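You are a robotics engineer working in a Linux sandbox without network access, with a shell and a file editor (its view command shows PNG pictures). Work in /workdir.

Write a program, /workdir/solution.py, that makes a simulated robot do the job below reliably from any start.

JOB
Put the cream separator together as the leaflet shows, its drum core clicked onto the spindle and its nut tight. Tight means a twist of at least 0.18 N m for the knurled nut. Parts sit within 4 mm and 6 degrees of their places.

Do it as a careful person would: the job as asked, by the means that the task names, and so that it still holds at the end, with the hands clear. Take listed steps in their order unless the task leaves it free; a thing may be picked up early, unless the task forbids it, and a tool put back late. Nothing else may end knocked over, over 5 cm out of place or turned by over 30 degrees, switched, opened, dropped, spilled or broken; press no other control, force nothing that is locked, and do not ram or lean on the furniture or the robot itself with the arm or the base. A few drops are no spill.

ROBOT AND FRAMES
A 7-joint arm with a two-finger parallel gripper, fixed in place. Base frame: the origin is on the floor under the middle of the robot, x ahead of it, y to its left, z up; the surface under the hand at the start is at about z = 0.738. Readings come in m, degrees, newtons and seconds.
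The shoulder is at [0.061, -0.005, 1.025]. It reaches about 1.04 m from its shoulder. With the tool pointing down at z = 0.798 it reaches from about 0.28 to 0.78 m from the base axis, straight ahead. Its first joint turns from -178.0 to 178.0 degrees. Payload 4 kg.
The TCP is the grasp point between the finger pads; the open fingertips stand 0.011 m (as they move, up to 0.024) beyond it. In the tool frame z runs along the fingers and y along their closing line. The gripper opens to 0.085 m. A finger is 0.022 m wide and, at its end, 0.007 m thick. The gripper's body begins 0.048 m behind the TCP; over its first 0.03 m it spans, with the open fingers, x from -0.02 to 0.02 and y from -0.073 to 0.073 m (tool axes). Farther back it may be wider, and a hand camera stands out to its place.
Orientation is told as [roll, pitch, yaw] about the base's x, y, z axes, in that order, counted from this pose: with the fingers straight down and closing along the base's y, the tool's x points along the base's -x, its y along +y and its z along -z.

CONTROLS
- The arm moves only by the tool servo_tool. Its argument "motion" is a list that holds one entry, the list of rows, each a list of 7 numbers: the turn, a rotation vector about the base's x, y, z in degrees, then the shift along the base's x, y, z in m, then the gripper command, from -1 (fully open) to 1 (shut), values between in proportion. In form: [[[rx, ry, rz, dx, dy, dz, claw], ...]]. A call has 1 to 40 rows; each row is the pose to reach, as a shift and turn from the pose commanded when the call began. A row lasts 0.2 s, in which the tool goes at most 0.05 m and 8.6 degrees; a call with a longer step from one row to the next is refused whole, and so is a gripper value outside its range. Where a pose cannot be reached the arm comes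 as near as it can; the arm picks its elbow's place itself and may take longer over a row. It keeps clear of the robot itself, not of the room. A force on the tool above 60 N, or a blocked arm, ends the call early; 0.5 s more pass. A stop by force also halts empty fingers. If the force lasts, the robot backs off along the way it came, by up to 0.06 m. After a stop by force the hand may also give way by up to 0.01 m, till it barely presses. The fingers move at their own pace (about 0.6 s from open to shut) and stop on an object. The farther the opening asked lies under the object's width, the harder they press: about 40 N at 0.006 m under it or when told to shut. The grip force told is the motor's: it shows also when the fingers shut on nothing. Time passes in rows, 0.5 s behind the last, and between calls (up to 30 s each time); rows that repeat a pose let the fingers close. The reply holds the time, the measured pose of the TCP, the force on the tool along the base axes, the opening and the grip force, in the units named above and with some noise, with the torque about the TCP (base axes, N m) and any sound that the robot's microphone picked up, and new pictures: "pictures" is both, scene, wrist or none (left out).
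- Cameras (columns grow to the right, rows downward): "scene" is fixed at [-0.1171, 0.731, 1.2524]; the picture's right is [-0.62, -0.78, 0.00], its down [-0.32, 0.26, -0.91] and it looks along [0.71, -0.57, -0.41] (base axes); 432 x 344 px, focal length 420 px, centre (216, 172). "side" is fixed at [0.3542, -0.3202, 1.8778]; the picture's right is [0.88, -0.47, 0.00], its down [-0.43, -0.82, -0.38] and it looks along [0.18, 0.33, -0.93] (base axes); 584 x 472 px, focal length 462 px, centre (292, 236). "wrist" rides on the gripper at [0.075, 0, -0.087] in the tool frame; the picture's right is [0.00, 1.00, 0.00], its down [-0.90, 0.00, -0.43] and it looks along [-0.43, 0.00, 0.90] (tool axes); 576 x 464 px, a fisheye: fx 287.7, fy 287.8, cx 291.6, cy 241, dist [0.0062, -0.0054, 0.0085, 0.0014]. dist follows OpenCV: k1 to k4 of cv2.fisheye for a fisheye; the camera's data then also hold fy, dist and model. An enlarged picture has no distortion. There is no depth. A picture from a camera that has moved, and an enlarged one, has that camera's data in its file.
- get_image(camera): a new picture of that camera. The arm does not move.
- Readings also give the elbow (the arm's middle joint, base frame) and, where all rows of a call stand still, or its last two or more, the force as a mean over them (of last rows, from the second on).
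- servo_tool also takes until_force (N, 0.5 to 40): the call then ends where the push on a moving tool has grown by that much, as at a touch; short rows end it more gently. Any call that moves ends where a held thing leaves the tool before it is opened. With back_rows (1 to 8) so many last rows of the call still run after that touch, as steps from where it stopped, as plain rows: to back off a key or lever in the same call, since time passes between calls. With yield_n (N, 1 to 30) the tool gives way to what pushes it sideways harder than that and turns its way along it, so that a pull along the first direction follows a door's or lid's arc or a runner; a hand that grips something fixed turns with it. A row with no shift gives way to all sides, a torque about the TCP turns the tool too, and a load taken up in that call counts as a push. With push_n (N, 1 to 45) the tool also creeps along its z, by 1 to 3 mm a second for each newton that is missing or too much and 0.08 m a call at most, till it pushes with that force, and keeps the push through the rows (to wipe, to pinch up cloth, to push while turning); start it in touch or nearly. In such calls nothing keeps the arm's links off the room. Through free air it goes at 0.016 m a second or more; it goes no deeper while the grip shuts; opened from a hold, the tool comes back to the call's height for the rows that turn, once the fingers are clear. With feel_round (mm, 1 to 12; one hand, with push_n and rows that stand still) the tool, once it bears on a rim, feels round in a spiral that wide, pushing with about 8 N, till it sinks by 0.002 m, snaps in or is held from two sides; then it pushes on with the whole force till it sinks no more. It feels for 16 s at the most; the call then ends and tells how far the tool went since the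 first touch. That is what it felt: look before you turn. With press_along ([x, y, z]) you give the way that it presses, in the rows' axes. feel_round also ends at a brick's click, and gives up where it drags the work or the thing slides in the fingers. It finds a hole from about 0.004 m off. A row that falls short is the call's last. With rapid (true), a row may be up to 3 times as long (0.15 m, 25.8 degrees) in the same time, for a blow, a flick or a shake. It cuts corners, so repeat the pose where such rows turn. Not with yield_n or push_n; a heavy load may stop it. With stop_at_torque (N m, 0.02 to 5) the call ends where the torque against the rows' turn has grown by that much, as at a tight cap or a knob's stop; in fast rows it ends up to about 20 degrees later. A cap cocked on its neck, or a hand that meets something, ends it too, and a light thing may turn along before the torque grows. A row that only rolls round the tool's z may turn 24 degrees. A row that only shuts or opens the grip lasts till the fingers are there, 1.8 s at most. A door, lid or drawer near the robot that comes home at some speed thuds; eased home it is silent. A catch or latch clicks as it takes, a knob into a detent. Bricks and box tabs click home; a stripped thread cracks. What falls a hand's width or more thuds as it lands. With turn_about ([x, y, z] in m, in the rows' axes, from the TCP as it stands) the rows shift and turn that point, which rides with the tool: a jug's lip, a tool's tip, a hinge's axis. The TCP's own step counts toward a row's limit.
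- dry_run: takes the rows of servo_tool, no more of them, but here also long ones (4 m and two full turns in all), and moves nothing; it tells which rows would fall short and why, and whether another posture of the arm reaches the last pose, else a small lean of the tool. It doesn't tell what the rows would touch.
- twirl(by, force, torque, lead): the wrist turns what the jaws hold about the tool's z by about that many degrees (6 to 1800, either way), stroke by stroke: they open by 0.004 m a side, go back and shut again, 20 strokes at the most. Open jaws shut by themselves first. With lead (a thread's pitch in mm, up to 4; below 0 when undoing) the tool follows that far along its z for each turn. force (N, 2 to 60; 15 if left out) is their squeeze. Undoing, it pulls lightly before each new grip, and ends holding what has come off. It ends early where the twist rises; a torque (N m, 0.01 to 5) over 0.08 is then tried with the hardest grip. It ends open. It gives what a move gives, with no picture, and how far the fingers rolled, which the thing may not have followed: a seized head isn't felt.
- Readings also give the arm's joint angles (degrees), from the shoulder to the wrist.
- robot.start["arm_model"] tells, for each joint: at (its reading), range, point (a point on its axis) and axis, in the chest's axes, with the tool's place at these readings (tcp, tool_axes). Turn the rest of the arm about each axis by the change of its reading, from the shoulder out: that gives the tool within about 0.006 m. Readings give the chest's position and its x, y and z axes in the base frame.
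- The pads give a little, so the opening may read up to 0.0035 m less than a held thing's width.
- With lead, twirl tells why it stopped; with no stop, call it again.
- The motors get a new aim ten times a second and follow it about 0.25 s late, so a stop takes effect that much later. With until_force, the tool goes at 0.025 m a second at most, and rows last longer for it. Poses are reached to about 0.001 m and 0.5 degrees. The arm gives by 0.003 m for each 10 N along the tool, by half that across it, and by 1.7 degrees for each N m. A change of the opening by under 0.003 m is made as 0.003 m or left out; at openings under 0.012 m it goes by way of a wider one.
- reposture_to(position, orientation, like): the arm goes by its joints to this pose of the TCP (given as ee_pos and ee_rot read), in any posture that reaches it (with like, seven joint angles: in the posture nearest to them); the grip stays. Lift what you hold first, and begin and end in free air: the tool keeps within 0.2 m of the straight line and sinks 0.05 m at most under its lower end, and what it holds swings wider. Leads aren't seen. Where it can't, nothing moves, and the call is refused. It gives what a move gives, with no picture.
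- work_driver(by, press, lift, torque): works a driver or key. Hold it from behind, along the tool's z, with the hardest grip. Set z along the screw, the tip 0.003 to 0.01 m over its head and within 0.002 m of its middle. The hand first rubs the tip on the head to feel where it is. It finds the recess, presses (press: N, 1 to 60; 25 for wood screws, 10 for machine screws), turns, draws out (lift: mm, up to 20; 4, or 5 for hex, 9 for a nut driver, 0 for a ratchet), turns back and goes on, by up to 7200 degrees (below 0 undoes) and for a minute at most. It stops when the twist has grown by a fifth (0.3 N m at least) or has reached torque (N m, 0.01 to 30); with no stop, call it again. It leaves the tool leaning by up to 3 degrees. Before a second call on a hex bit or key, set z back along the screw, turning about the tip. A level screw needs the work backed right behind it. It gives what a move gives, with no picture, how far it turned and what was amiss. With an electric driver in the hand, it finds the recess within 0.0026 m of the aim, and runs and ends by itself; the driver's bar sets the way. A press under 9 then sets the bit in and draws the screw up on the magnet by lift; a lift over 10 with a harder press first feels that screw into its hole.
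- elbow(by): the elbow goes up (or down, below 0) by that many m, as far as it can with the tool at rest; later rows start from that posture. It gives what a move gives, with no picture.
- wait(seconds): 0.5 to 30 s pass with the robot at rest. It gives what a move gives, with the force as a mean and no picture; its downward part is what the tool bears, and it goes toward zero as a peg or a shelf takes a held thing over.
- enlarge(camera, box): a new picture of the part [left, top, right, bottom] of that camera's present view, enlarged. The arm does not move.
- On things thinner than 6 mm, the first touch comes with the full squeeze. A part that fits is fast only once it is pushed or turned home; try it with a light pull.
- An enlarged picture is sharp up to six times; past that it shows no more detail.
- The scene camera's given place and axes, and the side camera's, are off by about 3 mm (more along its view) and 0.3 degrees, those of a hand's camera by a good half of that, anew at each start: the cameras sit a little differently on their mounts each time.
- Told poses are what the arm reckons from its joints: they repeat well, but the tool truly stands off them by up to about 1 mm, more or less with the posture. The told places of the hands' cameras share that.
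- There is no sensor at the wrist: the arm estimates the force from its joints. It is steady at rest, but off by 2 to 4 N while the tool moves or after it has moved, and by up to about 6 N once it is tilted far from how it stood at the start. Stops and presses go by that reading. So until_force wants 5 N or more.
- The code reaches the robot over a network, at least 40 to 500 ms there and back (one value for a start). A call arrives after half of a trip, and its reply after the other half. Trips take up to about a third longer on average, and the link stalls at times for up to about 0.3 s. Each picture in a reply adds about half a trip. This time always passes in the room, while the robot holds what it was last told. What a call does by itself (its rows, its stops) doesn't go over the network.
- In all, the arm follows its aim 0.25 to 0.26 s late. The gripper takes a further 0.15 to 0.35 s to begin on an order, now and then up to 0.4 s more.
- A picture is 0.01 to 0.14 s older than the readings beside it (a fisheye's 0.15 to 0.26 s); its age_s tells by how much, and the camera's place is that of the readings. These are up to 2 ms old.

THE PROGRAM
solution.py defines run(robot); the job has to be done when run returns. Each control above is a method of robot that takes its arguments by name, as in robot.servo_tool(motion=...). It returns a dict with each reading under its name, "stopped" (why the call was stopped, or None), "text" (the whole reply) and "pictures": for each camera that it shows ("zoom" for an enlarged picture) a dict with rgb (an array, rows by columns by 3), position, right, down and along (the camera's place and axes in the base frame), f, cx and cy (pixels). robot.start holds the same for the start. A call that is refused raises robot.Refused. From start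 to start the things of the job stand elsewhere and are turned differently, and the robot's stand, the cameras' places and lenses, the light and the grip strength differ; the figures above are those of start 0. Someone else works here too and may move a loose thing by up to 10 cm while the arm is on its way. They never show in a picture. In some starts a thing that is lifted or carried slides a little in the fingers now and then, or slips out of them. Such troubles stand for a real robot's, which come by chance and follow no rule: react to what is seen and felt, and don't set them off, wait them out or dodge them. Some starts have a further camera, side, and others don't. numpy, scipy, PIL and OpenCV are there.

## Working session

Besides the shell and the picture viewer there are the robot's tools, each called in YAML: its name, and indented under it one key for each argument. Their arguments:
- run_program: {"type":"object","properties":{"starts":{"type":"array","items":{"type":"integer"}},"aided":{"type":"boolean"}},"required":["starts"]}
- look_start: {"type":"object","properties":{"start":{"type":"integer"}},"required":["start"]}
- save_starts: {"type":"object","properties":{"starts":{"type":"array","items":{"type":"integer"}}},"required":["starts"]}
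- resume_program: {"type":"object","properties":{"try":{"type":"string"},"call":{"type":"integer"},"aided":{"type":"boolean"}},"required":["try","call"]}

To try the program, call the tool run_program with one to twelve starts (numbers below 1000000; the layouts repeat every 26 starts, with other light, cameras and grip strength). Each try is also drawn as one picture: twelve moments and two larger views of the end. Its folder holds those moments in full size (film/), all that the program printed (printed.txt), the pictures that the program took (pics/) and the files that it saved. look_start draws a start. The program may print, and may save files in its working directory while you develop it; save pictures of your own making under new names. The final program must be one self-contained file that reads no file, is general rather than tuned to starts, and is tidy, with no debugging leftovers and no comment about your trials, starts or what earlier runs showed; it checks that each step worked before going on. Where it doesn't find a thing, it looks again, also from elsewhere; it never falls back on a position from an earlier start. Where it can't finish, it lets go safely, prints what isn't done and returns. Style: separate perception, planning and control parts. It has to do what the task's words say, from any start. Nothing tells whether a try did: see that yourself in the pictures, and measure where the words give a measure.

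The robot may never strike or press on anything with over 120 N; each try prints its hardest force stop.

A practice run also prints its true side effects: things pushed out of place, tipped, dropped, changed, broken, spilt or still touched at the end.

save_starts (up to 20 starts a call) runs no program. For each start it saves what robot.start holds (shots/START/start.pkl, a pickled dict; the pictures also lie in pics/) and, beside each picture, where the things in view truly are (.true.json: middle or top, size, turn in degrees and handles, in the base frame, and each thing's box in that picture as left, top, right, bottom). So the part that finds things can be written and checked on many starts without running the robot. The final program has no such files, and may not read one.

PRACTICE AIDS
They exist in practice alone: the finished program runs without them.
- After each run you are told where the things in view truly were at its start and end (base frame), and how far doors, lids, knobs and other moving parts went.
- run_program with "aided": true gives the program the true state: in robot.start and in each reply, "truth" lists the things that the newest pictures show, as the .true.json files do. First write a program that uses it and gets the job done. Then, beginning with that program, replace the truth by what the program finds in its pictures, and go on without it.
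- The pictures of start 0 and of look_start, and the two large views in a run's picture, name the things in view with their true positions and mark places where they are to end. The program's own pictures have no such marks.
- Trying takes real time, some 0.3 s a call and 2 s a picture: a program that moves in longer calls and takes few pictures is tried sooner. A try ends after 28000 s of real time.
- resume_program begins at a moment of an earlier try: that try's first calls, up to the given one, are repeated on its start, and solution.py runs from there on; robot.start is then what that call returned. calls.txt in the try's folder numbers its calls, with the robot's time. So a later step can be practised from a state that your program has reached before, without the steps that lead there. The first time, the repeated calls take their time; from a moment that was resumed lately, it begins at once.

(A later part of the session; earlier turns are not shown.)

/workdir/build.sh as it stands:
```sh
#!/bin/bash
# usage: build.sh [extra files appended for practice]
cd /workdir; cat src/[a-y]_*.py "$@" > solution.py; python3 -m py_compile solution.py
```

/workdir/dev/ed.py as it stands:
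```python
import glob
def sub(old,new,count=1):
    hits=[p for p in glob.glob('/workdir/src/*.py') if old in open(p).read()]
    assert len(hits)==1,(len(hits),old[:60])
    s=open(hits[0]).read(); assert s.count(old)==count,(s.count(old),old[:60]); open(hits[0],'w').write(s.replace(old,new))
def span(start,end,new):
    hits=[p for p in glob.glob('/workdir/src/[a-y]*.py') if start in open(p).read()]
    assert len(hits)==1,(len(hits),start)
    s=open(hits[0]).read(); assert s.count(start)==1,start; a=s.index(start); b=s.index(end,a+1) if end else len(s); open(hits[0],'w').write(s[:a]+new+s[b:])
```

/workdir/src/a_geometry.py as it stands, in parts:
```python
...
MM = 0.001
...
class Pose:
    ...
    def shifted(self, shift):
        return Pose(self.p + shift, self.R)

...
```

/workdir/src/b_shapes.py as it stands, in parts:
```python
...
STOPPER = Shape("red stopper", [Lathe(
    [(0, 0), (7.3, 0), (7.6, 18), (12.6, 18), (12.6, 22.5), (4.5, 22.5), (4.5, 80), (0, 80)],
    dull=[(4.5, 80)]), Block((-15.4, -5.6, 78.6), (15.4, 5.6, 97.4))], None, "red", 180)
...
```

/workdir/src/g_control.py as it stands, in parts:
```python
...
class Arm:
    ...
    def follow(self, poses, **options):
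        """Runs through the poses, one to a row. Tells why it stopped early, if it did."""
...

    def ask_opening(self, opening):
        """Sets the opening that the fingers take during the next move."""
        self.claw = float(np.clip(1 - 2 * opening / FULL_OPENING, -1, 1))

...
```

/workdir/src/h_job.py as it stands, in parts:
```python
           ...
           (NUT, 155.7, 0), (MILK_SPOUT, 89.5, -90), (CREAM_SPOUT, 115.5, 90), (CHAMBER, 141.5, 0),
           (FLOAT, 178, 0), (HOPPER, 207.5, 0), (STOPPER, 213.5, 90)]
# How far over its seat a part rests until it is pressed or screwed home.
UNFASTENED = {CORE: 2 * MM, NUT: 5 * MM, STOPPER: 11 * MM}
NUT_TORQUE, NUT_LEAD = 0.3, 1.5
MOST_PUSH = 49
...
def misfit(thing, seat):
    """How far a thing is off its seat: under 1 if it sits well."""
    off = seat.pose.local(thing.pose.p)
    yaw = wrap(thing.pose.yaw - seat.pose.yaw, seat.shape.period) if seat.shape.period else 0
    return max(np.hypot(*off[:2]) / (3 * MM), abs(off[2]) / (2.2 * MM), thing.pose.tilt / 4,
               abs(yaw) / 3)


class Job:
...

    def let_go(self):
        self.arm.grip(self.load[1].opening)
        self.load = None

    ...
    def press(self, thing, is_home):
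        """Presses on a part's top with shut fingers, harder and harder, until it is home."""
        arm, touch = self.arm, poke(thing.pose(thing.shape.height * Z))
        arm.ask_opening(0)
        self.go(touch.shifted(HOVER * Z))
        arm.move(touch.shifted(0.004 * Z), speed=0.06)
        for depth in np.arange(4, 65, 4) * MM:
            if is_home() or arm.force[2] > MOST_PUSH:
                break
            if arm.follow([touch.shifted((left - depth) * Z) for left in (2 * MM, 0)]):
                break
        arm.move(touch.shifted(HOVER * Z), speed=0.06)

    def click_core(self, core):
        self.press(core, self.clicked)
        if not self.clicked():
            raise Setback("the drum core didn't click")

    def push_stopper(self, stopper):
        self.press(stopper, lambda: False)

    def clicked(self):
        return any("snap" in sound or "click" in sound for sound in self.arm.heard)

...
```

View /workdir/my/t.jpg

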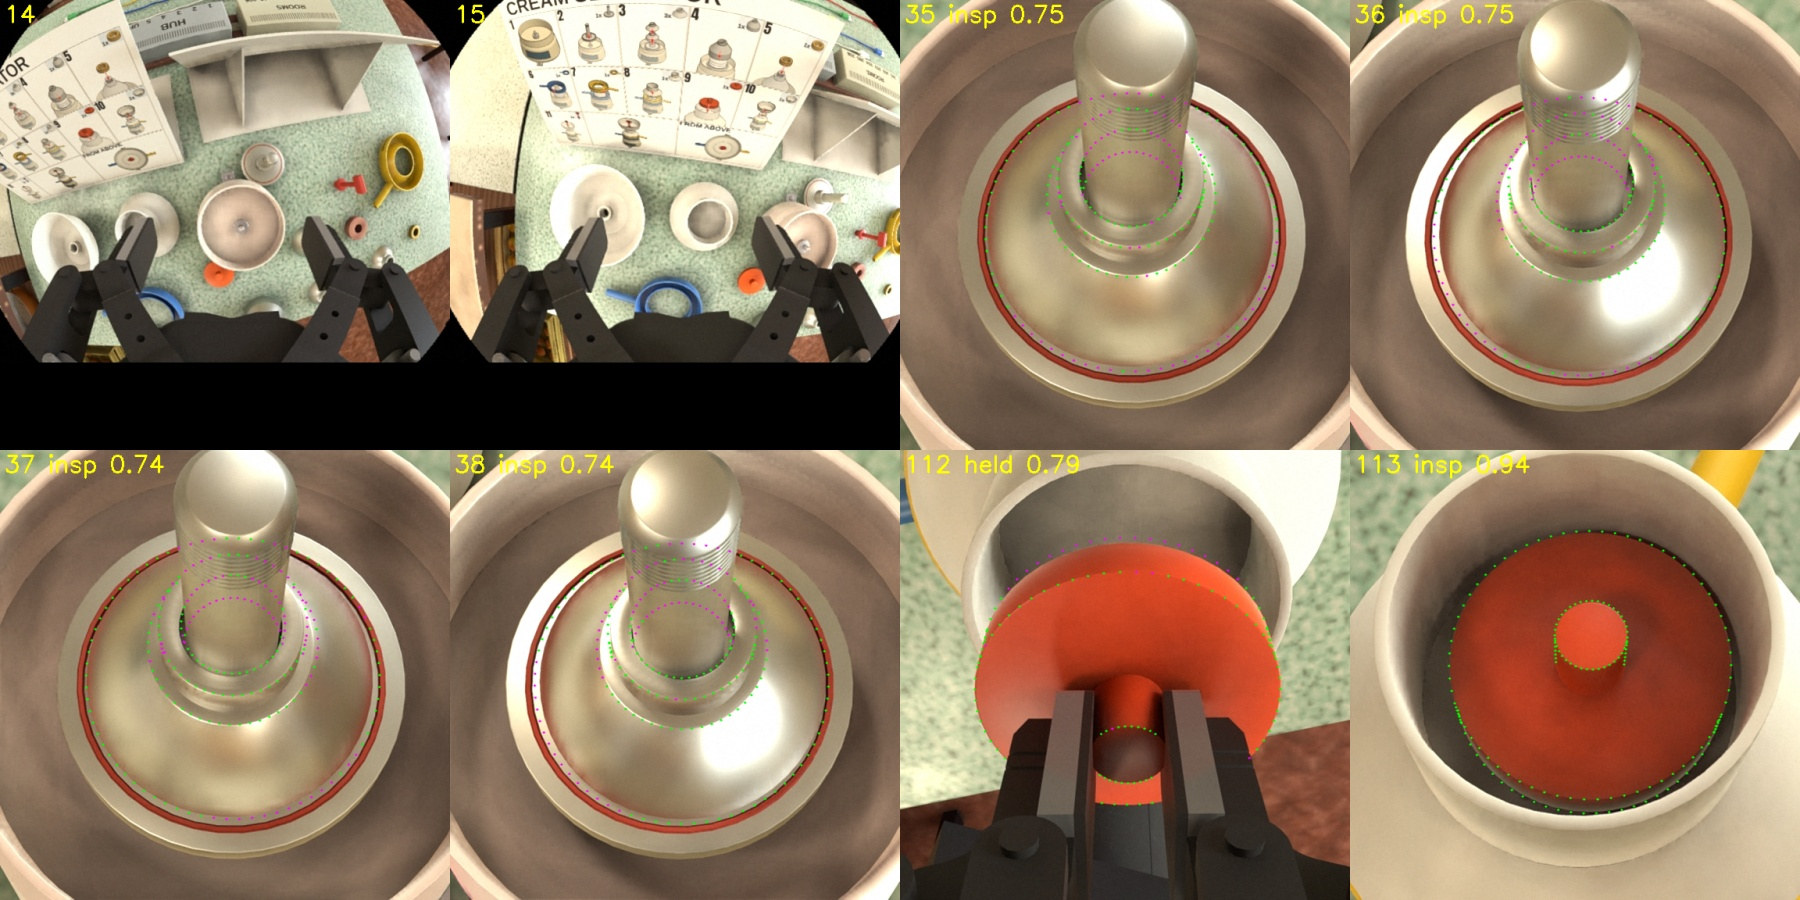

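```bash
cd /workdir/dev && cat > _e.py <<'EOF'
from ed import *
sub("(STOPPER, 213.5, 90)","(STOPPER, 211.5, 90)")
sub("STOPPER: 11 * MM}","STOPPER: 13 * MM}")
sub("abs(off[2]) / (2.2 * MM)","abs(off[2]) / (3.2 * MM)")
sub('''            if is_home() or arm.force[2] > MOST_PUSH:
                break
            if arm.follow([touch.shifted((left - depth) * Z) for left in (2 * MM, 0)]):
                break
''','''            home = is_home(touch.p[2] - arm.pose.p[2])
            stopped = arm.follow([touch.shifted((left - depth) * Z) for left in (2 * MM, 0)])
            if home or stopped or arm.force[2] > MOST_PUSH:
                break
''')
sub("self.press(core, self.clicked)","self.press(core, lambda sunk: self.clicked())")
sub("        self.press(stopper, lambda: False)\n","        way = stopper.pose.p[2] - self.seats[0].pose.p[2]\n        self.press(stopper, lambda sunk: sunk > way - 2 * MM)\n")
sub('''    def let_go(self):
''','''    def let_go(self):
        self.arm.ease()
''')
sub('''    def ask_opening(self, opening):''','''    def ease(self):
        """Stops pressing down."""
        self.follow([self.aim.shifted(max(self.pose.p[2] - self.aim.p[2], 0) * Z)])

    def ask_opening(self, opening):''')
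EOF
python3 _e.py; cd .. && ./build.sh src/z_debug.py
```

```text
(no output)
```

run_program:
  starts: [2,3,4,5,6,7,8,10,11,12]

```text
start 2: the program ran to its end; ended at 760 s after 334 calls; force stops 0; side effects: none; picture: runs/014_start2/film.png
truly, at the start (base frame, m): cone disc middle [0.391, 0.154, 0.762], turned 42.0 degrees; cone disc middle [0.488, -0.02, 0.762], turned 12.0 degrees; cone disc middle [0.563, -0.087, 0.762], turned 31.0 degrees; drum hood middle [0.546, 0.084, 0.781], turned -64.0 degrees; milk spout middle [0.248, 0.378, 0.763], turned 126.0 degrees; cream spout middle [0.746, 0.012, 0.763], turned -64.0 degrees; float chamber middle [0.46, 0.46, 0.783], turned -57.0 degrees; orange float middle [0.417, 0.279, 0.76], turned -70.0 degrees; milk hopper middle [0.342, 0.588, 0.786], turned -55.0 degrees; red stopper middle [0.65, -0.14, 0.796], turned 102.0 degrees; drum core middle [0.659, 0.171, 0.793], turned 71.0 degrees; knurled nut middle [0.704, -0.189, 0.753], turned 24.0 degrees
truly, at the end (base frame, m): cone disc middle [0.534, 0.253, 0.861], turned 44.0 degrees; cone disc middle [0.534, 0.253, 0.873], turned 45.0 degrees; cone disc middle [0.534, 0.253, 0.849], turned 69.0 degrees; drum hood middle [0.533, 0.252, 0.867], turned -43.0 degrees; milk spout middle [0.516, 0.279, 0.852], turned 123.0 degrees; cream spout middle [0.551, 0.226, 0.878], turned -57.0 degrees; float chamber middle [0.534, 0.253, 0.924], turned 171.0 degrees; orange float middle [0.534, 0.252, 0.938], turned 158.0 degrees; milk hopper middle [0.535, 0.253, 0.993], turned -54.0 degrees; red stopper middle [0.535, 0.253, 1.007], turned 124.0 degrees; drum core middle [0.534, 0.252, 0.871], turned 68.0 degrees; knurled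 nut middle [0.534, 0.252, 0.908], turned 73.0 degrees
Setback: stopped in row 6: the held thing left the tool; the commanded pose is now the measured one.
Setback: the cream spout isn't where it was.
The cream separator is put together.

start 3: the program ran to its end; ended at 793 s after 331 calls; force stops 0; side effects: none; picture: runs/014_start3/film.png
truly, at the start (base frame, m): cone disc middle [0.691, -0.037, 0.758], turned -71.0 degrees; cone disc middle [0.693, -0.18, 0.758], turned 36.0 degrees; cone disc middle [0.738, -0.272, 0.758], turned 33.0 degrees; drum hood middle [0.48, -0.021, 0.778], turned 160.0 degrees; milk spout middle [0.4, 0.243, 0.759], turned 124.0 degrees; cream spout middle [0.92, -0.266, 0.759], turned 146.0 degrees; float chamber middle [0.607, 0.278, 0.779], turned -57.0 degrees; orange float middle [0.554, 0.125, 0.756], turned -57.0 degrees; milk hopper middle [0.5, 0.424, 0.782], turned -58.0 degrees; red stopper middle [0.577, -0.118, 0.792], turned -40.0 degrees; drum core middle [0.804, 0.031, 0.79], turned 175.0 degrees; knurled nut middle [0.846, -0.102, 0.749], turned -130.0 degrees; separator leaflet middle [0.702, 0.51, 0.876], turned -58.0 degrees
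truly, at the end (base frame, m): cone disc middle [0.678, 0.108, 0.857], turned -55.0 degrees; cone disc middle [0.678, 0.108, 0.869], turned 38.0 degrees; cone disc middle [0.678, 0.109, 0.845], turned 65.0 degrees; drum hood middle [0.678, 0.108, 0.864], turned 178.0 degrees; milk spout middle [0.661, 0.134, 0.848], turned 122.0 degrees; cream spout middle [0.695, 0.081, 0.874], turned -58.0 degrees; float chamber middle [0.679, 0.108, 0.92], turned -131.0 degrees; orange float middle [0.679, 0.108, 0.934], turned 154.0 degrees; milk hopper middle [0.68, 0.108, 0.989], turned -87.0 degrees; red stopper middle [0.68, 0.108, 1.003], turned -59.0 degrees; drum core middle [0.678, 0.108, 0.868], turned -153.0 degrees; knurled nut middle [0.678, 0.108, 0.904], turned -129.0 degrees
Setback: the red stopper doesn't sit as it should.
The cream separator is put together.

start 4: the program ran to its end; ended at 739 s after 303 calls; force stops 0; side effects: none; picture: runs/014_start4/film.png
truly, at the start (base frame, m): cone disc middle [0.625, -0.297, 0.753], turned 15.0 degrees; cone disc middle [0.46, -0.349, 0.753], turned -101.0 degrees; cone disc middle [0.541, -0.474, 0.753], turned 172.0 degrees; drum hood middle [0.474, -0.165, 0.772], turned -150.0 degrees; milk spout middle [0.531, 0.131, 0.754], turned 79.0 degrees; cream spout middle [0.7, -0.497, 0.754], turned -86.0 degrees; float chamber middle [0.721, 0.049, 0.774], turned -95.0 degrees; orange float middle [0.513, -0.049, 0.751], turned -93.0 degrees; milk hopper middle [0.716, 0.232, 0.777], turned -95.0 degrees; red stopper middle [0.592, -0.176, 0.787], turned -79.0 degrees; drum core middle [0.747, -0.249, 0.784], turned -8.0 degrees; knurled nut middle [0.449, -0.485, 0.744], turned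 -126.0 degrees
truly, at the end (base frame, m): cone disc middle [0.672, -0.128, 0.852], turned 40.0 degrees; cone disc middle [0.672, -0.128, 0.84], turned -60.0 degrees; cone disc middle [0.672, -0.128, 0.864], turned -148.0 degrees; drum hood middle [0.671, -0.128, 0.858], turned -140.0 degrees; milk spout middle [0.675, -0.095, 0.843], turned 85.0 degrees; cream spout middle [0.67, -0.159, 0.869], turned -95.0 degrees; float chamber middle [0.672, -0.128, 0.915], turned -175.0 degrees; orange float middle [0.672, -0.128, 0.929], turned -113.0 degrees; milk hopper middle [0.671, -0.128, 0.984], turned -84.0 degrees; red stopper middle [0.671, -0.128, 0.998], turned -97.0 degrees; drum core middle [0.671, -0.128, 0.862], turned 137.0 degrees; knurled nut middle [0.671, -0.128, 0.899], turned -102.0 degrees
truly, parts that move: cherry stoner lever turns from 0 (shut) to 74 (open) degrees: -0 at the start, -0 to -0 on the way, -0 at the end
Setback: the drum core is nowhere to be seen.
The cream separator is put together.

start 5: the program ran to its end; ended at 926 s after 337 calls; force stops 0; side effects: none; picture: runs/014_start5/film.png
truly, at the start (base frame, m): cone disc middle [0.38, 0.197, 0.756], turned 150.0 degrees; cone disc middle [0.497, 0.168, 0.756], turned -44.0 degrees; cone disc middle [0.597, 0.04, 0.756], turned 37.0 degrees; drum hood middle [0.265, 0.271, 0.776], turned 94.0 degrees; milk spout middle [0.131, 0.414, 0.757], turned 146.0 degrees; cream spout middle [0.793, 0.136, 0.757], turned 48.0 degrees; float chamber middle [0.272, 0.546, 0.777], turned 141.0 degrees; orange float middle [0.293, 0.387, 0.754], turned -43.0 degrees; milk hopper middle [0.024, 0.66, 0.78], turned 38.0 degrees; red stopper middle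 [0.659, 0.236, 0.79], turned -39.0 degrees; drum core middle [0.539, 0.331, 0.788], turned -101.0 degrees; knurled nut middle [0.619, 0.168, 0.747], turned -81.0 degrees
truly, at the end (base frame, m): cone disc middle [0.408, 0.411, 0.868], turned 176.0 degrees; cone disc middle [0.408, 0.411, 0.856], turned -3.0 degrees; cone disc middle [0.408, 0.411, 0.844], turned 92.0 degrees; drum hood middle [0.408, 0.411, 0.862], turned 90.0 degrees; milk spout middle [0.381, 0.427, 0.846], turned 149.0 degrees; cream spout middle [0.435, 0.394, 0.872], turned -31.0 degrees; float chamber middle [0.408, 0.411, 0.918], turned 75.0 degrees; orange float middle [0.405, 0.415, 0.933], turned -168.0 degrees; milk hopper middle [0.408, 0.411, 0.987], turned 0.0 degrees; red stopper middle [0.408, 0.412, 1.001], turned -32.0 degrees; drum core middle [0.408, 0.411, 0.866], turned -75.0 degrees; knurled nut middle [0.408, 0.411, 0.903], turned -50.0 degrees
Setback: stopped in row 12: the held thing left the tool; the commanded pose is now the measured one.
Setback: the milk hopper isn't in the hand as it was taken.
The cream separator is put together.

start 6: the program ran to its end; ended at 668 s after 275 calls; force stops 0; side effects: none; picture: runs/014_start6/film.png
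truly, at the start (base frame, m): cone disc middle [0.441, 0.124, 0.764], turned 57.0 degrees; cone disc middle [0.536, 0.054, 0.764], turned 174.0 degrees; cone disc middle [0.627, -0.006, 0.764], turned 42.0 degrees; drum hood middle [0.399, 0.223, 0.784], turned -41.0 degrees; milk spout middle [0.208, 0.399, 0.765], turned 140.0 degrees; cream spout middle [0.817, 0.146, 0.765], turned -46.0 degrees; float chamber middle [0.392, 0.486, 0.785], turned 153.0 degrees; orange float middle [0.327, 0.288, 0.762], turned 166.0 degrees; milk hopper middle [0.245, 0.604, 0.788], turned -41.0 degrees; red stopper middle [0.696, 0.103, 0.798], turned 69.0 degrees; drum core middle [0.676, 0.292, 0.796], turned 153.0 degrees; knurled nut middle [0.718, -0.061, 0.755], turned -168.0 degrees
truly, at the end (base frame, m): cone disc middle [0.508, 0.355, 0.851], turned 72.0 degrees; cone disc middle [0.508, 0.355, 0.875], turned -147.0 degrees; cone disc middle [0.508, 0.354, 0.863], turned 72.0 degrees; drum hood middle [0.508, 0.354, 0.87], turned -38.0 degrees; milk spout middle [0.484, 0.376, 0.854], turned 139.0 degrees; cream spout middle [0.533, 0.334, 0.88], turned -41.0 degrees; float chamber middle [0.508, 0.355, 0.926], turned 67.0 degrees; orange float middle [0.508, 0.355, 0.94], turned 155.0 degrees; milk hopper middle [0.509, 0.355, 0.995], turned -39.0 degrees; red stopper middle [0.509, 0.355, 1.009], turned 139.0 degrees; drum core middle [0.508, 0.354, 0.874], turned -143.0 degrees; knurled nut middle [0.508, 0.354, 0.91], turned -153.0 degrees
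The cream separator is put together.

start 7: the program ran to its end; ended at 806 s after 340 calls; force stops 0; side effects: none; picture: runs/014_start7/film.png
truly, at the start (base frame, m): cone disc middle [0.531, -0.105, 0.753], turned -56.0 degrees; cone disc middle [0.589, -0.222, 0.753], turned -68.0 degrees; cone disc middle [0.741, -0.334, 0.753], turned 3.0 degrees; drum hood middle [0.439, -0.022, 0.772], turned 52.0 degrees; milk spout middle [0.358, 0.208, 0.754], turned 122.0 degrees; cream spout middle [0.836, -0.208, 0.754], turned -63.0 degrees; float chamber middle [0.538, 0.272, 0.774], turned -46.0 degrees; orange float middle [0.505, 0.093, 0.751], turned -50.0 degrees; milk hopper middle [0.371, 0.482, 0.777], turned 8.0 degrees; red stopper middle [0.63, -0.029, 0.787], turned 10.0 degrees; drum core middle [0.721, -0.006, 0.784], turned -65.0 degrees; knurled nut middle [0.697, -0.213, 0.744], turned -105.0 degrees; separator leaflet middle [0.663, 0.445, 0.871], turned -58.0 degrees
truly, at the end (base frame, m): cone disc middle [0.61, 0.091, 0.852], turned -35.0 degrees; cone disc middle [0.609, 0.091, 0.864], turned -35.0 degrees; cone disc middle [0.609, 0.091, 0.84], turned 38.0 degrees; drum hood middle [0.61, 0.091, 0.858], turned 54.0 degrees; milk spout middle [0.593, 0.118, 0.843], turned 123.0 degrees; cream spout middle [0.626, 0.065, 0.869], turned -57.0 degrees; float chamber middle [0.609, 0.091, 0.915], turned -12.0 degrees; orange float middle [0.61, 0.092, 0.929], turned 103.0 degrees; milk hopper middle [0.611, 0.091, 0.984], turned -29.0 degrees; red stopper middle [0.611, 0.092, 0.998], turned -56.0 degrees; drum core middle [0.609, 0.092, 0.862], turned -32.0 degrees; knurled nut middle [0.609, 0.092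, 0.899], turned -84.0 degrees
Setback: the fingers didn't close on the cone disc.
Setback: the red stopper doesn't sit as it should.
The cream separator is put together.

start 8: the program ran to its end; ended at 631 s after 269 calls; force stops 0; side effects: none; picture: runs/014_start8/film.png
truly, at the start (base frame, m): cone disc middle [0.549, -0.187, 0.749], turned -171.0 degrees; cone disc middle [0.54, -0.311, 0.749], turned 91.0 degrees; cone disc middle [0.593, -0.403, 0.749], turned 7.0 degrees; drum hood middle [0.53, -0.095, 0.769], turned -81.0 degrees; milk spout middle [0.484, 0.159, 0.75], turned 103.0 degrees; cream spout middle [0.769, -0.442, 0.75], turned 11.0 degrees; float chamber middle [0.668, 0.099, 0.77], turned -94.0 degrees; orange float middle [0.495, -0.003, 0.747], turned 110.0 degrees; milk hopper middle [0.638, 0.304, 0.773], turned -81.0 degrees; red stopper middle [0.619, -0.128, 0.783], turned 100.0 degrees; drum core middle [0.759, -0.158, 0.781], turned -33.0 degrees; knurled nut middle [0.566, -0.579, 0.74], turned 57.0 degrees
truly, at the end (base frame, m): cone disc middle [0.549, -0.187, 0.749], turned -171.0 degrees; cone disc middle [0.54, -0.311, 0.749], turned 91.0 degrees; cone disc middle [0.593, -0.403, 0.749], turned 7.0 degrees; drum hood middle [0.53, -0.095, 0.769], turned -81.0 degrees; milk spout middle [0.484, 0.159, 0.75], turned 103.0 degrees; cream spout middle [0.769, -0.442, 0.75], turned 11.0 degrees; float chamber middle [0.668, 0.099, 0.77], turned -94.0 degrees; orange float middle [0.495, -0.003, 0.747], turned 110.0 degrees; milk hopper middle [0.638, 0.304, 0.773], turned -81.0 degrees; red stopper middle [0.619, -0.128, 0.783], turned 100.0 degrees; drum core middle [0.759, -0.158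, 0.781], turned -33.0 degrees; knurled nut middle [0.566, -0.579, 0.74], turned 57.0 degrees
truly, parts that move: cherry stoner lever turns from 0 (shut) to 74 (open) degrees: -0 at the start, -0 to -0 on the way, -0 at the end
Setback: the drum core is nowhere to be seen.
Setback: the drum core is nowhere to be seen.
Setback: the drum core is nowhere to be seen.
Setback: the drum core is nowhere to be seen.
Setback: the drum core is nowhere to be seen.
Setback: the drum core is nowhere to be seen.
Setback: the drum core is nowhere to be seen.
Not done (too many setbacks): drum core, cone disc, cone disc, cone disc, drum hood, knurled nut, milk spout, cream spout, float chamber, or

start 10: the program ran to its end; ended at 798 s after 340 calls; force stops 0; side effects: none; picture: runs/014_start10/film.png
truly, at the start (base frame, m): cone disc middle [0.477, 0.114, 0.759], turned -89.0 degrees; cone disc middle [0.575, 0.011, 0.759], turned 62.0 degrees; cone disc middle [0.736, -0.13, 0.759], turned 119.0 degrees; drum hood middle [0.399, 0.198, 0.779], turned 65.0 degrees; milk spout middle [0.123, 0.429, 0.76], turned 165.0 degrees; cream spout middle [0.77, 0.115, 0.76], turned -35.0 degrees; float chamber middle [0.402, 0.469, 0.78], turned -49.0 degrees; orange float middle [0.326, 0.329, 0.757], turned -27.0 degrees; milk hopper middle [0.255, 0.596, 0.783], turned -43.0 degrees; red stopper middle [0.655, 0.307, 0.793], turned 99.0 degrees; drum core middle [0.587, 0.225, 0.791], turned -109.0 degrees; knurled nut middle [0.685, -0.008, 0.75], turned -84.0 degrees
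truly, at the end (base frame, m): cone disc middle [0.495, 0.331, 0.87], turned -75.0 degrees; cone disc middle [0.495, 0.331, 0.858], turned 94.0 degrees; cone disc middle [0.495, 0.331, 0.846], turned 121.0 degrees; drum hood middle [0.494, 0.33, 0.865], turned 66.0 degrees; milk spout middle [0.471, 0.353, 0.849], turned 136.0 degrees; cream spout middle [0.518, 0.309, 0.875], turned -44.0 degrees; float chamber middle [0.495, 0.331, 0.921], turned -138.0 degrees; orange float middle [0.495, 0.331, 0.935], turned -72.0 degrees; milk hopper middle [0.495, 0.331, 0.99], turned -45.0 degrees; red stopper middle [0.496, 0.331, 1.004], turned 136.0 degrees; drum core middle [0.495, 0.331, 0.869], turned -108.0 degrees; knurled nut middle [0.495, 0.331, 0.905], turned -62.0 degrees
Setback: the milk hopper isn't where it was.
Setback: the red stopper isn't in the hand as it was taken.
The cream separator is put together.

start 11: the program ran to its end; ended at 902 s after 387 calls; force stops 0; side effects: none; picture: runs/014_start11/film.png
truly, at the start (base frame, m): cone disc middle [0.718, 0.158, 0.751], turned -46.0 degrees; cone disc middle [0.514, 0.064, 0.751], turned 2.0 degrees; cone disc middle [0.559, -0.044, 0.751], turned 174.0 degrees; drum hood middle [0.358, 0.324, 0.77], turned 66.0 degrees; milk spout middle [0.261, 0.513, 0.752], turned 123.0 degrees; cream spout middle [0.8, -0.006, 0.752], turned -55.0 degrees; float chamber middle [0.499, 0.503, 0.772], turned -59.0 degrees; orange float middle [0.562, 0.194, 0.749], turned -25.0 degrees; milk hopper middle [0.371, 0.699, 0.775], turned -56.0 degrees; red stopper middle [0.718, -0.11, 0.785], turned 61.0 degrees; drum core middle [0.64, 0.267, 0.782], turned -64.0 degrees;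 knurled nut middle [0.598, -0.119, 0.742], turned 10.0 degrees
truly, at the end (base frame, m): cone disc middle [0.538, 0.361, 0.85], turned 59.0 degrees; cone disc middle [0.537, 0.361, 0.862], turned 32.0 degrees; cone disc middle [0.538, 0.361, 0.838], turned -125.0 degrees; drum hood middle [0.537, 0.36, 0.856], turned -78.0 degrees; milk spout middle [0.521, 0.388, 0.841], turned 120.0 degrees; cream spout middle [0.553, 0.333, 0.867], turned -60.0 degrees; float chamber middle [0.537, 0.36, 0.913], turned -179.0 degrees; orange float middle [0.537, 0.36, 0.927], turned 95.0 degrees; milk hopper middle [0.371, 0.699, 0.775], turned -56.0 degrees; red stopper middle [0.718, -0.11, 0.785], turned 61.0 degrees; drum core middle [0.537, 0.36, 0.86], turned 56.0 degrees; knurled nut middle [0.537, 0.36, 0.897], turned 70.0 degrees; separator leaflet middle [0.596, 0.726, 0.868], turned -61.0 degrees
Setback: the milk hopper isn't where it was.
Setback: the milk hopper isn't where it was.
Setback: the milk hopper isn't where it was.
Setback: the milk hopper isn't where it was.
Setback: the milk hopper isn't where it was.
Setback: the milk hopper isn't where it was.
Setback: the milk hopper isn't where it was.
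Not done (too many setbacks): milk hopper, red stopper

start 12: the program ran to its end; ended at 1713 s after 342 calls; force stops 0; side effects: sep nut on the floor; picture: runs/014_start12/film.png
truly, at the start (base frame, m): cone disc middle [0.454, 0.318, 0.748], turned -53.0 degrees; cone disc middle [0.52, 0.405, 0.748], turned -26.0 degrees; cone disc middle [0.611, 0.22, 0.748], turned 2.0 degrees; drum hood middle [0.27, 0.394, 0.768], turned -21.0 degrees; milk spout middle [0.089, 0.478, 0.749], turned 159.0 degrees; cream spout middle [0.742, 0.408, 0.749], turned -23.0 degrees; float chamber middle [0.249, 0.65, 0.769], turned -34.0 degrees; orange float middle [0.311, 0.5, 0.746], turned -40.0 degrees; milk hopper middle [0.087, 0.737, 0.772], turned -30.0 degrees; red stopper middle [0.551, 0.275, 0.782], turned 77.0 degrees; drum core middle [0.572, 0.489, 0.78], turned -28.0 degrees; knurled nut middle [0.795, 0.22, 0.739], turned -97.0 degrees
truly, at the end (base frame, m): cone disc middle [0.417, 0.531, 0.847], turned -39.0 degrees; cone disc middle [0.417, 0.531, 0.859], turned -11.0 degrees; cone disc middle [0.417, 0.531, 0.835], turned 58.0 degrees; drum hood middle [0.417, 0.531, 0.854], turned -21.0 degrees; milk spout middle [0.089, 0.478, 0.749], turned 159.0 degrees; cream spout middle [0.742, 0.408, 0.749], turned -23.0 degrees; float chamber middle [0.249, 0.65, 0.769], turned -34.0 degrees; orange float middle [0.311, 0.5, 0.746], turned -40.0 degrees; milk hopper middle [0.087, 0.737, 0.772], turned -30.0 degrees; red stopper middle [0.551, 0.275, 0.782], turned 77.0 degrees; drum core middle [0.416, 0.531, 0.858], turned -13.0 degrees; knurled nut middle [0.066, 0.426, -0.001], turned 178.0 degrees; wiring chart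 middle [0.676, 0.66, 0.855], turned 150.0 degrees; separator leaflet middle [0.286, 0.872, 0.866], turned -34.0 degrees
Setback: stopped in row 4: the held thing left the tool; the commanded pose is now the measured one.
Setback: stopped in row 9: the held thing left the tool; the commanded pose is now the measured one.
Setback: the nut doesn't get tight.
Setback: the nut doesn't get tight.
Setback: the nut doesn't get tight.
Setback: the nut doesn't get tight.
Setback: the nut doesn't get tight.
Setback: the fingers didn't close on the knurled nut.
Not done (too many setbacks): knurled nut, milk spout, cream spout, float chamber, orange float, milk hopper, red stopper
```

```bash
cd /workdir && for s in 2 5 12; do echo == $s; grep -B7 -A3 "n [0-9]* .*left the tool" runs/014_start$s/notes.txt | cut -c1-200; done; grep -v '^    t' runs/014_start12/notes.txt | cut -c1-250 | sed -n '5,60p'
```

```text
== 2
plan drum core stack n 1 r0.62 tw-61 lean0 -> r0.54 tw5 lean0 aside [0.0 0.0 0.0] cost 0.26 cpu 0.21
    t 71.30 n 19  p [659.7 170.8 884.6] err [0.4 -0.2 0.1] F [-1.4 -0.1 1.2] w 33.7  
  seen 17 [-0.6 0.4 0.0] 0.00 m 0.92
    t 73.00 n 5  p [658.8 171.2 870.4] err [0.1 -0.1 -0.1] F [1.7 2.5 1.5] w 33.7  
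    t 76.40 n 14 feel p [658.5 171.4 830.4] err [-0.2 0.1 -0.5] F [0.2 1.0 1.0] w 33.7  
    t 77.50 n 1  p [659.0 171.1 830.9] err [0.3 -0.2 0.0] F [0.1 2.0 0.7] w 18.8  
    t 79.30 n 6  p [658.7 171.4 853.4] err [0.0 0.1 0.5] F [-0.7 1.6 -1.8] w 18.8  
    t 81.00 n 18  p [643.8 183.4 949.6] err [110.1 -69.0 -0.3] F [0.7 0.9 0.2] w 0.0 stopped in row 6: the held thing left the tool; the commanded pose is now t 
!! Setback: stopped in row 6: the held thing left the tool; the commanded pose is now the measured one.
    t 82.90 n 7  p [644.2 183.7 979.4] err [0.4 0.3 -0.2] F [1.0 1.2 -1.6] w 0.0  
    t 85.80 n 11  p [446.5 286.8 1010.3] err [-0.3 -0.6 0.2] F [1.6 -0.4 0.8] w 84.8  
== 5
plan milk hopper stack n 11 r0.62 tw-27 lean14 -> r0.53 tw0 lean14 aside [0.0 0.0 0.0] cost 0.05 cpu 0.29
    t 659.50 n 18  p [108.6 612.5 869.3] err [-0.0 -0.3 -0.1] F [-0.8 0.6 0.7] w 16.6  
  seen 61 [-0.3 -0.5 0.0] 0.00 m 0.64
    t 662.20 n 5  p [105.0 614.0 854.9] err [-0.3 0.0 -0.5] F [0.5 -1.2 2.7] w 16.6  
    t 666.20 n 15 feel p [96.0 618.4 813.8] err [-0.3 -0.8 0.0] F [0.3 1.0 0.6] w 16.6  
    t 667.80 n 1  p [96.1 619.5 813.6] err [-0.2 0.3 -0.2] F [0.1 1.0 0.1] w 5.1  
    t 670.00 n 6  p [96.5 618.8 835.5] err [0.2 -0.4 -0.3] F [0.2 -0.4 0.0] w 5.1  
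    t 673.60 n 21  p [296.6 455.4 948.9] err [-165.4 106.7 -100.4] F [-1.1 -0.8 -0.1] w 0.0 stopped in row 12: the held thing left the tool; the commanded pose is now  HEARD thud
!! Setback: stopped in row 12: the held thing left the tool; the commanded pose is now the measured one.
    t 676.00 n 7  p [296.3 455.6 979.6] err [-0.3 0.2 0.7] F [-0.3 -1.2 -0.9] w 0.0  
    t 679.70 n 13  p [308.6 410.5 1131.9] err [-0.2 -0.5 0.0] F [-0.1 -0.7 0.2] w 84.8  
== 12
plan cone disc stack n 2 r0.59 tw-22 lean0 -> r0.64 tw4 lean0 aside [0.0 0.0 0.0] cost 0.03 cpu 0.15
    t 126.60 n 21  p [611.4 220.1 804.7] err [0.0 -0.2 -0.8] F [0.3 1.1 0.9] w 44.0  
  seen 23 [-1.5 -0.6 0.0] 0.00 m 0.96
    t 128.30 n 5  p [610.0 219.8 791.2] err [0.1 0.1 -0.3] F [0.9 0.9 1.4] w 44.0  
    t 130.00 n 6 feel p [610.0 219.7 776.6] err [0.1 -0.0 0.2] F [-0.5 1.8 2.2] w 44.0  
    t 131.20 n 1  p [609.8 219.7 776.6] err [-0.1 -0.0 0.2] F [-0.5 1.8 2.4] w 29.3  
    t 132.90 n 6  p [610.4 219.6 799.0] err [0.5 -0.1 0.6] F [0.0 0.9 0.6] w 29.3  
    t 134.40 n 18  p [609.1 221.6 886.0] err [192.2 -308.5 -84.0] F [-0.5 0.7 0.8] w 0.0 stopped in row 4: the held thing left the tool; the commanded pose is now t 
!! Setback: stopped in row 4: the held thing left the tool; the commanded pose is now the measured one.
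    t 136.30 n 7  p [608.6 221.8 916.0] err [-0.5 0.2 0.0] F [-0.3 1.9 0.6] w 0.0  
    t 140.20 n 16  p [328.4 520.7 926.5] err [0.1 -0.0 0.0] F [-0.9 0.9 2.3] w 85.3  
--
plan knurled nut stack n 6 r0.77 tw-2 lean20 -> r0.64 tw4 lean20 aside [0.0 0.0 0.0] cost 1.67 cpu 0.15
    t 322.00 n 19  p [794.5 219.5 788.9] err [0.2 0.1 -0.4] F [0.2 0.5 1.2] w 48.5  
  seen 50 [-1.3 -0.4 0.0] 0.00 m 0.96
    t 323.70 n 5  p [792.7 218.5 775.5] err [-0.3 -0.5 0.2] F [-0.1 -0.1 1.1] w 48.5  
    t 325.40 n 6 feel p [793.1 219.0 759.0] err [0.1 -0.0 0.1] F [1.0 0.5 1.1] w 48.5  
    t 327.10 n 1  p [793.0 218.8 758.9] err [0.0 -0.2 -0.0] F [1.0 0.4 1.5] w 33.3  
    t 328.80 n 6  p [792.7 219.2 781.5] err [-0.3 0.2 0.6] F [0.7 0.7 -0.1] w 33.3  
    t 331.30 n 21  p [668.1 300.1 876.2] err [251.9 -228.8 -76.3] F [-1.0 -0.1 -1.1] w 0.0 stopped in row 9: the held thing left the tool; the commanded pose is now t HEARD thud
!! Setback: stopped in row 9: the held thing left the tool; the commanded pose is now the measured one.
    t 333.20 n 7  p [668.8 300.1 907.0] err [0.7 -0.0 0.8] F [-0.3 0.8 0.2] w 0.0  HEARD thud, thud
    t 337.10 n 16  p [331.3 520.8 972.8] err [-0.6 -0.3 -1.0] F [-0.9 0.4 1.8] w 85.3  
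stock 9 hopper 87,738 0.42 spout 117,467 0.57 spout 714,420 0.57 chamber 249,651 0.56 float 311,501 0.69 hood 269,395 0.61 stand 580,344 0.74 disc 611,220 0.57 disc 454,318 0.56 disc 520,406 0.55 nut 796,220 0.69 core 573,489 0.39 stopper 551,275 0.4
plan drum core stack n 1 r0.71 tw1 lean10 -> r0.64 tw4 lean10 aside [0.0 0.0 0.0] cost 0.83 cpu 0.19
  seen 17 [-0.8 -0.4 0.0] 0.00 m 0.91
  held 18 [0.2 -0.5 -0.8] [0.1 -0.1 0.0] m 0.96
  insp drum core 19 [0.0 0.2 -0.6] tilt 0.28 yaw 1.12 m 0.86 cpu 0.17
  insp drum core 21 [-0.3 0.1 2.1] tilt 0.32 yaw 4.08 m 0.80 cpu 0.16
plan cone disc stack n 2 r0.59 tw-22 lean0 -> r0.64 tw4 lean0 aside [0.0 0.0 0.0] cost 0.03 cpu 0.15
  seen 23 [-1.5 -0.6 0.0] 0.00 m 0.96
!! Setback: stopped in row 4: the held thing left the tool; the commanded pose is now the measured one.
  insp cone disc 24 [1.5 0.9 -9.3] tilt 2.89 yaw -2.00 m 0.54 cpu 0.45
stock 26 hopper 86,739 0.40 spout 117,468 0.59 spout 714,420 0.60 chamber 249,651 0.55 float 311,501 0.64 hood 269,395 0.63 stand 581,344 0.73 disc 615,216 0.57 disc 455,319 0.55 disc 521,406 0.50 nut 796,220 0.70 stopper 551,275 0.47 cpu 10.34
plan cone disc stack n 2 r0.60 tw-6 lean0 -> r0.64 tw4 lean0 aside [0.0 0.0 0.0] cost 0.00 cpu 0.14
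  seen 34 [-1.3 -0.8 0.0] 0.00 m 0.95
  held 35 [0.1 -0.0 0.6] [0.2 -0.0 -0.0] m 0.91
  insp cone disc 36 [0.5 0.3 1.9] tilt 0.56 yaw 0.10 m 0.85 cpu 0.07
plan cone disc stack n 3 r0.51 tw6 lean0 -> r0.64 tw4 lean0 aside [0.0 0.0 0.0] cost 0.00 cpu 0.16
  seen 38 [-0.7 -2.0 0.0] 0.00 m 0.94
  held 39 [-0.7 -0.2 0.1] [0.2 -0.6 -0.0] m 0.93
  insp cone disc 40 [0.3 0.7 0.7] tilt 0.33 yaw 0.22 m 0.85 cpu 0.07
plan cone disc stack n 4 r0.61 tw4 lean0 -> r0.64 tw4 lean0 aside [0.0 0.0 0.0] cost 0.00 cpu 0.15
  seen 42 [-0.7 -1.7 0.0] 0.00 m 0.92
  held 43 [-0.8 -0.5 0.6] [0.4 0.0 0.0] m 0.90
  insp cone disc 44 [0.8 -0.1 1.9] tilt 1.18 yaw 1.57 m 0.77 cpu 0.08
plan drum hood stack n 5 r0.45 tw-2 lean0 -> r0.64 tw4 lean0 aside [0.0 0.0 0.0] cost 0.00 cpu 0.18
  seen 46 [0.3 -1.8 0.0] 0.00 m 0.84
  held 47 [0.5 -0.4 -1.3] [0.2 -0.1 0.0] m 0.86
  insp drum hood 48 [0.3 0.8 -0.2] tilt 0.12 yaw 1.02 m 0.76 cpu 0.10
plan knurled nut stack n 6 r0.77 tw-2 lean20 -> r0.64 tw4 lean20 aside [0.0 0.0 0.0] cost 1.67 cpu 0.15
  seen 50 [-1.3 -0.4 0.0] 0.00 m 0.96
!! Setback: stopped in row 9: the held thing left the tool; the commanded pose is now the measured one.
  insp knurled nut 51 [0.0 -0.7 -5.7] tilt 0.31 yaw 1.27 m 0.58 cpu 0.18
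stock 53 hopper 87,739 0.42 spout 118,469 0.53 spout 714,421 0.53 chamber 249,650 0.47 float 311,501 0.61 stand 580,344 0.59 stopper 552,276 0.46 cpu 9.39
  joints [60.9 51.7 13.6 50.8 -11.0 78.3 -134.6]
  twirl t 443.80 500.00 8 [417.6 529.0 911.0] None 
  joints [64.8 52.4 23.4 50.8 -18.6 79.6 -160.5]
  twirl t 515.20 750.00 5 [416.9 529.7 911.6] None 
  joints [56.0 51.6 0.3 50.2 -0.2 78.0 -53.3]
  twirl t 593.30 423.00 8 [417.1 529.2 911.8] None 
!! Setback: the nut doesn't get tight.
  insp knurled nut 61 [-0.1 -1.1 -5.0] tilt 1.68 yaw 0.36 m 0.55 cpu 0.18
stock 63 hopper 87,738 0.40 spout 117,467 0.58 spout 714,421 0.59 chamber 249,650 0.53 float 311,501 0.59 stand 580,344 0.72 stopper 551,275 0.46 cpu 10.57
  joints [63.8 51.7 20.9 51.6 -17.0 78.2 -150.2]
  twirl t 705.50 700.00 5 [417.3 530.8 912.3] None 
  joints [56.0 51.7 0.2 49.9 -0.3 78.3 -53.0]
  twirl t 785.70 433.00 8 [416.2 529.9 912.3] None 
  joints [65.3 52.3 25.1 51.4 -20.4 79.3 -163.3]
  twirl t 846.90 480.00 8 [416.9 529.8 912.1] None 
!! Setback: the nut doesn't get tight.
  insp knurled nut 71 [0.1 -0.9 -5.0] tilt 0.53 yaw -0.57 m 0.55 cpu 0.17
stock 73 hopper 86,738 0.43 spout 117,468 0.58 spout 714,421 0.58 chamber 249,650 0.55 float 311,500 0.64 stand 581,344 0.72 stopper 551,275 0.45 cpu 9.30
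  joints [55.9 51.7 -0.1 49.9 0.1 78.3 -53.9]
  twirl t 982.00 414.00 9 [416.3 529.9 912.7] None 
  joints [65.1 52.9 24.7 49.9 -19.7 80.5 -162.9]
  twirl t 1053.00 840.00 6 [417.4 531.1 913.0] None 
  joints [56.5 51.7 1.5 49.7 -1.2 78.6 -56.1]
  twirl t 1132.40 423.00 8 [416.2 529.9 914.1] None 
```

```bash
cd /workdir && for s in 3 7 10 5 11; do echo == $s; grep -v '^    t' runs/014_start$s/notes.txt | grep -v '^stock\|joints' | grep -B3 -A1 "Setback" | cut -c1-150 | head -24; done; grep -B6 "didn't close" runs/014_start7/notes.txt | cut -c1-120;  grep "^stock" runs/014_start7/notes.txt | cut -c1-300
```

```text
== 3
  held 69 [-0.3 -0.4 0.1] [0.1 -0.0 0.0] m 0.94
  insp red stopper 70 [1.5 -0.0 2.5] tilt 0.45 yaw 1.04 m 0.79 cpu 0.16
  insp red stopper 72 [3.6 -1.3 0.4] tilt 0.65 yaw -0.70 m 0.82 cpu 0.15
!! Setback: the red stopper doesn't sit as it should.
  insp red stopper 74 [3.4 -1.2 -13.1] tilt 0.60 yaw -0.58 m 0.83 cpu 0.61
== 7
  insp cone disc 25 [-0.0 0.1 2.3] tilt 0.67 yaw -0.03 m 0.79 cpu 0.07
plan cone disc stack n 3 r0.57 tw-7 lean0 -> r0.56 tw-6 lean0 aside [0.0 0.0 0.0] cost 0.01 cpu 0.15
  seen 27 [-0.1 -0.1 0.0] 0.00 m 0.90
!! Setback: the fingers didn't close on the cone disc.
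  insp cone disc 28 [0.6 -0.7 -10.5] tilt 1.04 yaw -0.31 m 0.84 cpu 0.36
--
  seen 76 [-0.8 0.6 0.0] -3.88 m 0.76
  held 77 [1.4 -1.9 2.0] [-0.8 -2.0 -0.6] m 0.69
  insp red stopper 78 [1.0 0.7 1.4] tilt 2.77 yaw 11.23 m 0.75 cpu 0.59
!! Setback: the red stopper doesn't sit as it should.
  insp red stopper 80 [0.9 0.8 1.4] tilt 2.78 yaw 9.63 m 0.83 cpu 0.55
== 10
plan red stopper stack n 12 r0.67 tw-106 lean20 -> r0.55 tw98 lean20 aside [0.0 0.0 0.0] cost 3.43 cpu 0.15
plan milk hopper stack n 11 r0.58 tw-36 lean14 -> r0.54 tw2 lean14 aside [0.0 0.0 0.0] cost 0.09 cpu 0.26
  seen 63 [0.6 -1.8 0.0] 0.00 m 0.47
!! Setback: the milk hopper isn't where it was.
  insp milk hopper 64 [8.9 8.3 2.9] tilt 7.67 yaw 0.20 m 0.12 cpu 1.03
--
plan red stopper stack n 12 r0.67 tw78 lean30 -> r0.55 tw-82 lean30 aside [0.0 0.0 0.0] cost 3.70 cpu 0.16
  seen 78 [-0.4 -1.1 0.0] -5.81 m 0.72
  held 79 [0.0 0.0 -0.0] [0.0 0.0 0.0] m 0.00
!! Setback: the red stopper isn't in the hand as it was taken.
  insp red stopper 80 [2.7 1.6 -7.2] tilt 11.99 yaw 12.70 m 0.39 cpu 0.53
== 5
  insp orange float 59 [0.0 -0.1 0.5] tilt 0.27 yaw 0.07 m 0.95 cpu 0.09
plan milk hopper stack n 11 r0.62 tw-27 lean14 -> r0.53 tw0 lean14 aside [0.0 0.0 0.0] cost 0.05 cpu 0.29
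  seen 61 [-0.3 -0.5 0.0] 0.00 m 0.64
!! Setback: stopped in row 12: the held thing left the tool; the commanded pose is now the measured one.
  insp milk hopper 62 [0.5 -1.4 -5.3] tilt 4.29 yaw 0.10 m 0.13 cpu 1.06
plan milk hopper stack n 11 r0.53 tw-5 lean14 -> r0.54 tw-2 lean14 aside [-70.6 37.7 0.0] cost 1.44 cpu 0.35
  seen 72 [1.0 -1.2 0.0] 0.00 m 0.55
  held 73 [-11.9 -2.1 12.9] [0.1 -13.1 -0.0] m 0.25
!! Setback: the milk hopper isn't in the hand as it was taken.
  insp milk hopper 74 [-3.5 4.8 -5.3] tilt 5.19 yaw -0.15 m 0.14 cpu 1.11
== 11
  insp orange float 61 [-0.1 0.4 -1.5] tilt 0.44 yaw -0.40 m 0.80 cpu 0.10
plan milk hopper stack n 11 r0.70 tw-47 lean14 -> r0.59 tw1 lean14 aside [0.0 0.0 0.0] cost 0.16 cpu 0.28
  seen 63 [2.3 -1.5 0.0] 0.00 m 0.38
!! Setback: the milk hopper isn't where it was.
  insp milk hopper 64 [-2.0 0.4 -3.0] tilt 9.34 yaw -0.02 m 0.15 cpu 1.17
plan milk hopper stack n 11 r0.70 tw-47 lean14 -> r0.59 tw1 lean14 aside [0.0 0.0 0.0] cost 0.15 cpu 0.21
  seen 74 [2.8 -2.0 0.0] 0.00 m 0.41
!! Setback: the milk hopper isn't where it was.
  insp milk hopper 75 [-1.8 0.6 -3.2] tilt 10.56 yaw -1.46 m 0.16 cpu 1.20
plan milk hopper stack n 11 r0.71 tw-47 lean14 -> r0.59 tw1 lean14 aside [0.0 0.0 0.0] cost 0.15 cpu 0.21
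  seen 85 [0.2 0.4 0.0] 0.00 m 0.27
!! Setback: the milk hopper isn't where it was.
  insp milk hopper 86 [-6.4 4.6 -6.7] tilt 7.65 yaw 0.18 m 0.16 cpu 1.13
plan milk hopper stack n 11 r0.70 tw-47 lean14 -> r0.59 tw1 lean14 aside [0.0 0.0 0.0] cost 0.15 cpu 0.24
  seen 96 [3.1 -2.4 0.0] 0.00 m 0.47
!! Setback: the milk hopper isn't where it was.
  insp milk hopper 97 [-5.1 4.3 -6.0] tilt 1.28 yaw -0.19 m 0.15 cpu 1.12
plan milk hopper stack n 11 r0.71 tw-47 lean14 -> r0.59 tw1 lean14 aside [0.0 0.0 0.0] cost 0.15 cpu 0.25
  seen 107 [2.6 -2.6 0.0] 0.00 m 0.47
!! Setback: the milk hopper isn't where it was.
  insp milk hopper 108 [-1.0 0.1 -7.7] tilt 4.56 yaw -0.05 m 0.14 cpu 1.15
plan milk hopper stack n 11 r0.71 tw-47 lean14 -> r0.59 tw1 lean14 aside [0.0 0.0 0.0] cost 0.15 cpu 0.25
  seen 118 [2.1 -2.0 0.0] 0.00 m 0.41
!! Setback: the milk hopper isn't where it was.
    t 165.20 n 19  p [588.9 -222.3 810.9] err [-0.2 0.1 -0.2] F [-2.2 -0.2 2.2] w 43.5  
  seen 27 [-0.1 -0.1 0.0] 0.00 m 0.90
    t 167.10 n 5  p [589.3 -222.4 797.4] err [0.3 0.1 0.3] F [-3.2 -1.4 1.8] w 43.5  
    t 168.90 n 6 feel p [588.8 -222.8 782.1] err [-0.2 -0.3 0.1] F [-1.5 0.4 0.8] w 43.5  
    t 170.30 n 1  p [588.9 -222.5 782.1] err [-0.1 -0.0 0.1] F [-1.4 -0.4 1.1] w 0.0  
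    t 171.80 n 1  p [588.9 -222.5 782.1] err [-0.1 -0.0 0.1] F [-1.6 -0.4 1.4] w 44.5  
!! Setback: the fingers didn't close on the cone disc.
stock 9 hopper 373,482 0.53 spout 376,180 0.53 spout 822,-182 0.55 chamber 540,272 0.59 float 506,93 0.61 hood 439,-22 0.57 stand 667,-152 0.72 disc 742,-336 0.51 disc 589,-222 0.51 disc 531,-106 0.47 nut 698,-215 0.44 core 722,-7 0.31 stopper 630,-30 0.43 cpu 9.98
stock 30 hopper 372,482 0.52 spout 376,181 0.52 spout 822,-181 0.56 chamber 540,272 0.60 float 505,93 0.61 hood 439,-22 0.52 stand 667,-152 0.72 disc 532,-106 0.50 disc 617,-282 0.48 nut 697,-215 0.43 stopper 631,-31 0.43 cpu 8.69
stock 82 stand 667,-152 0.65 cpu 4.50
```

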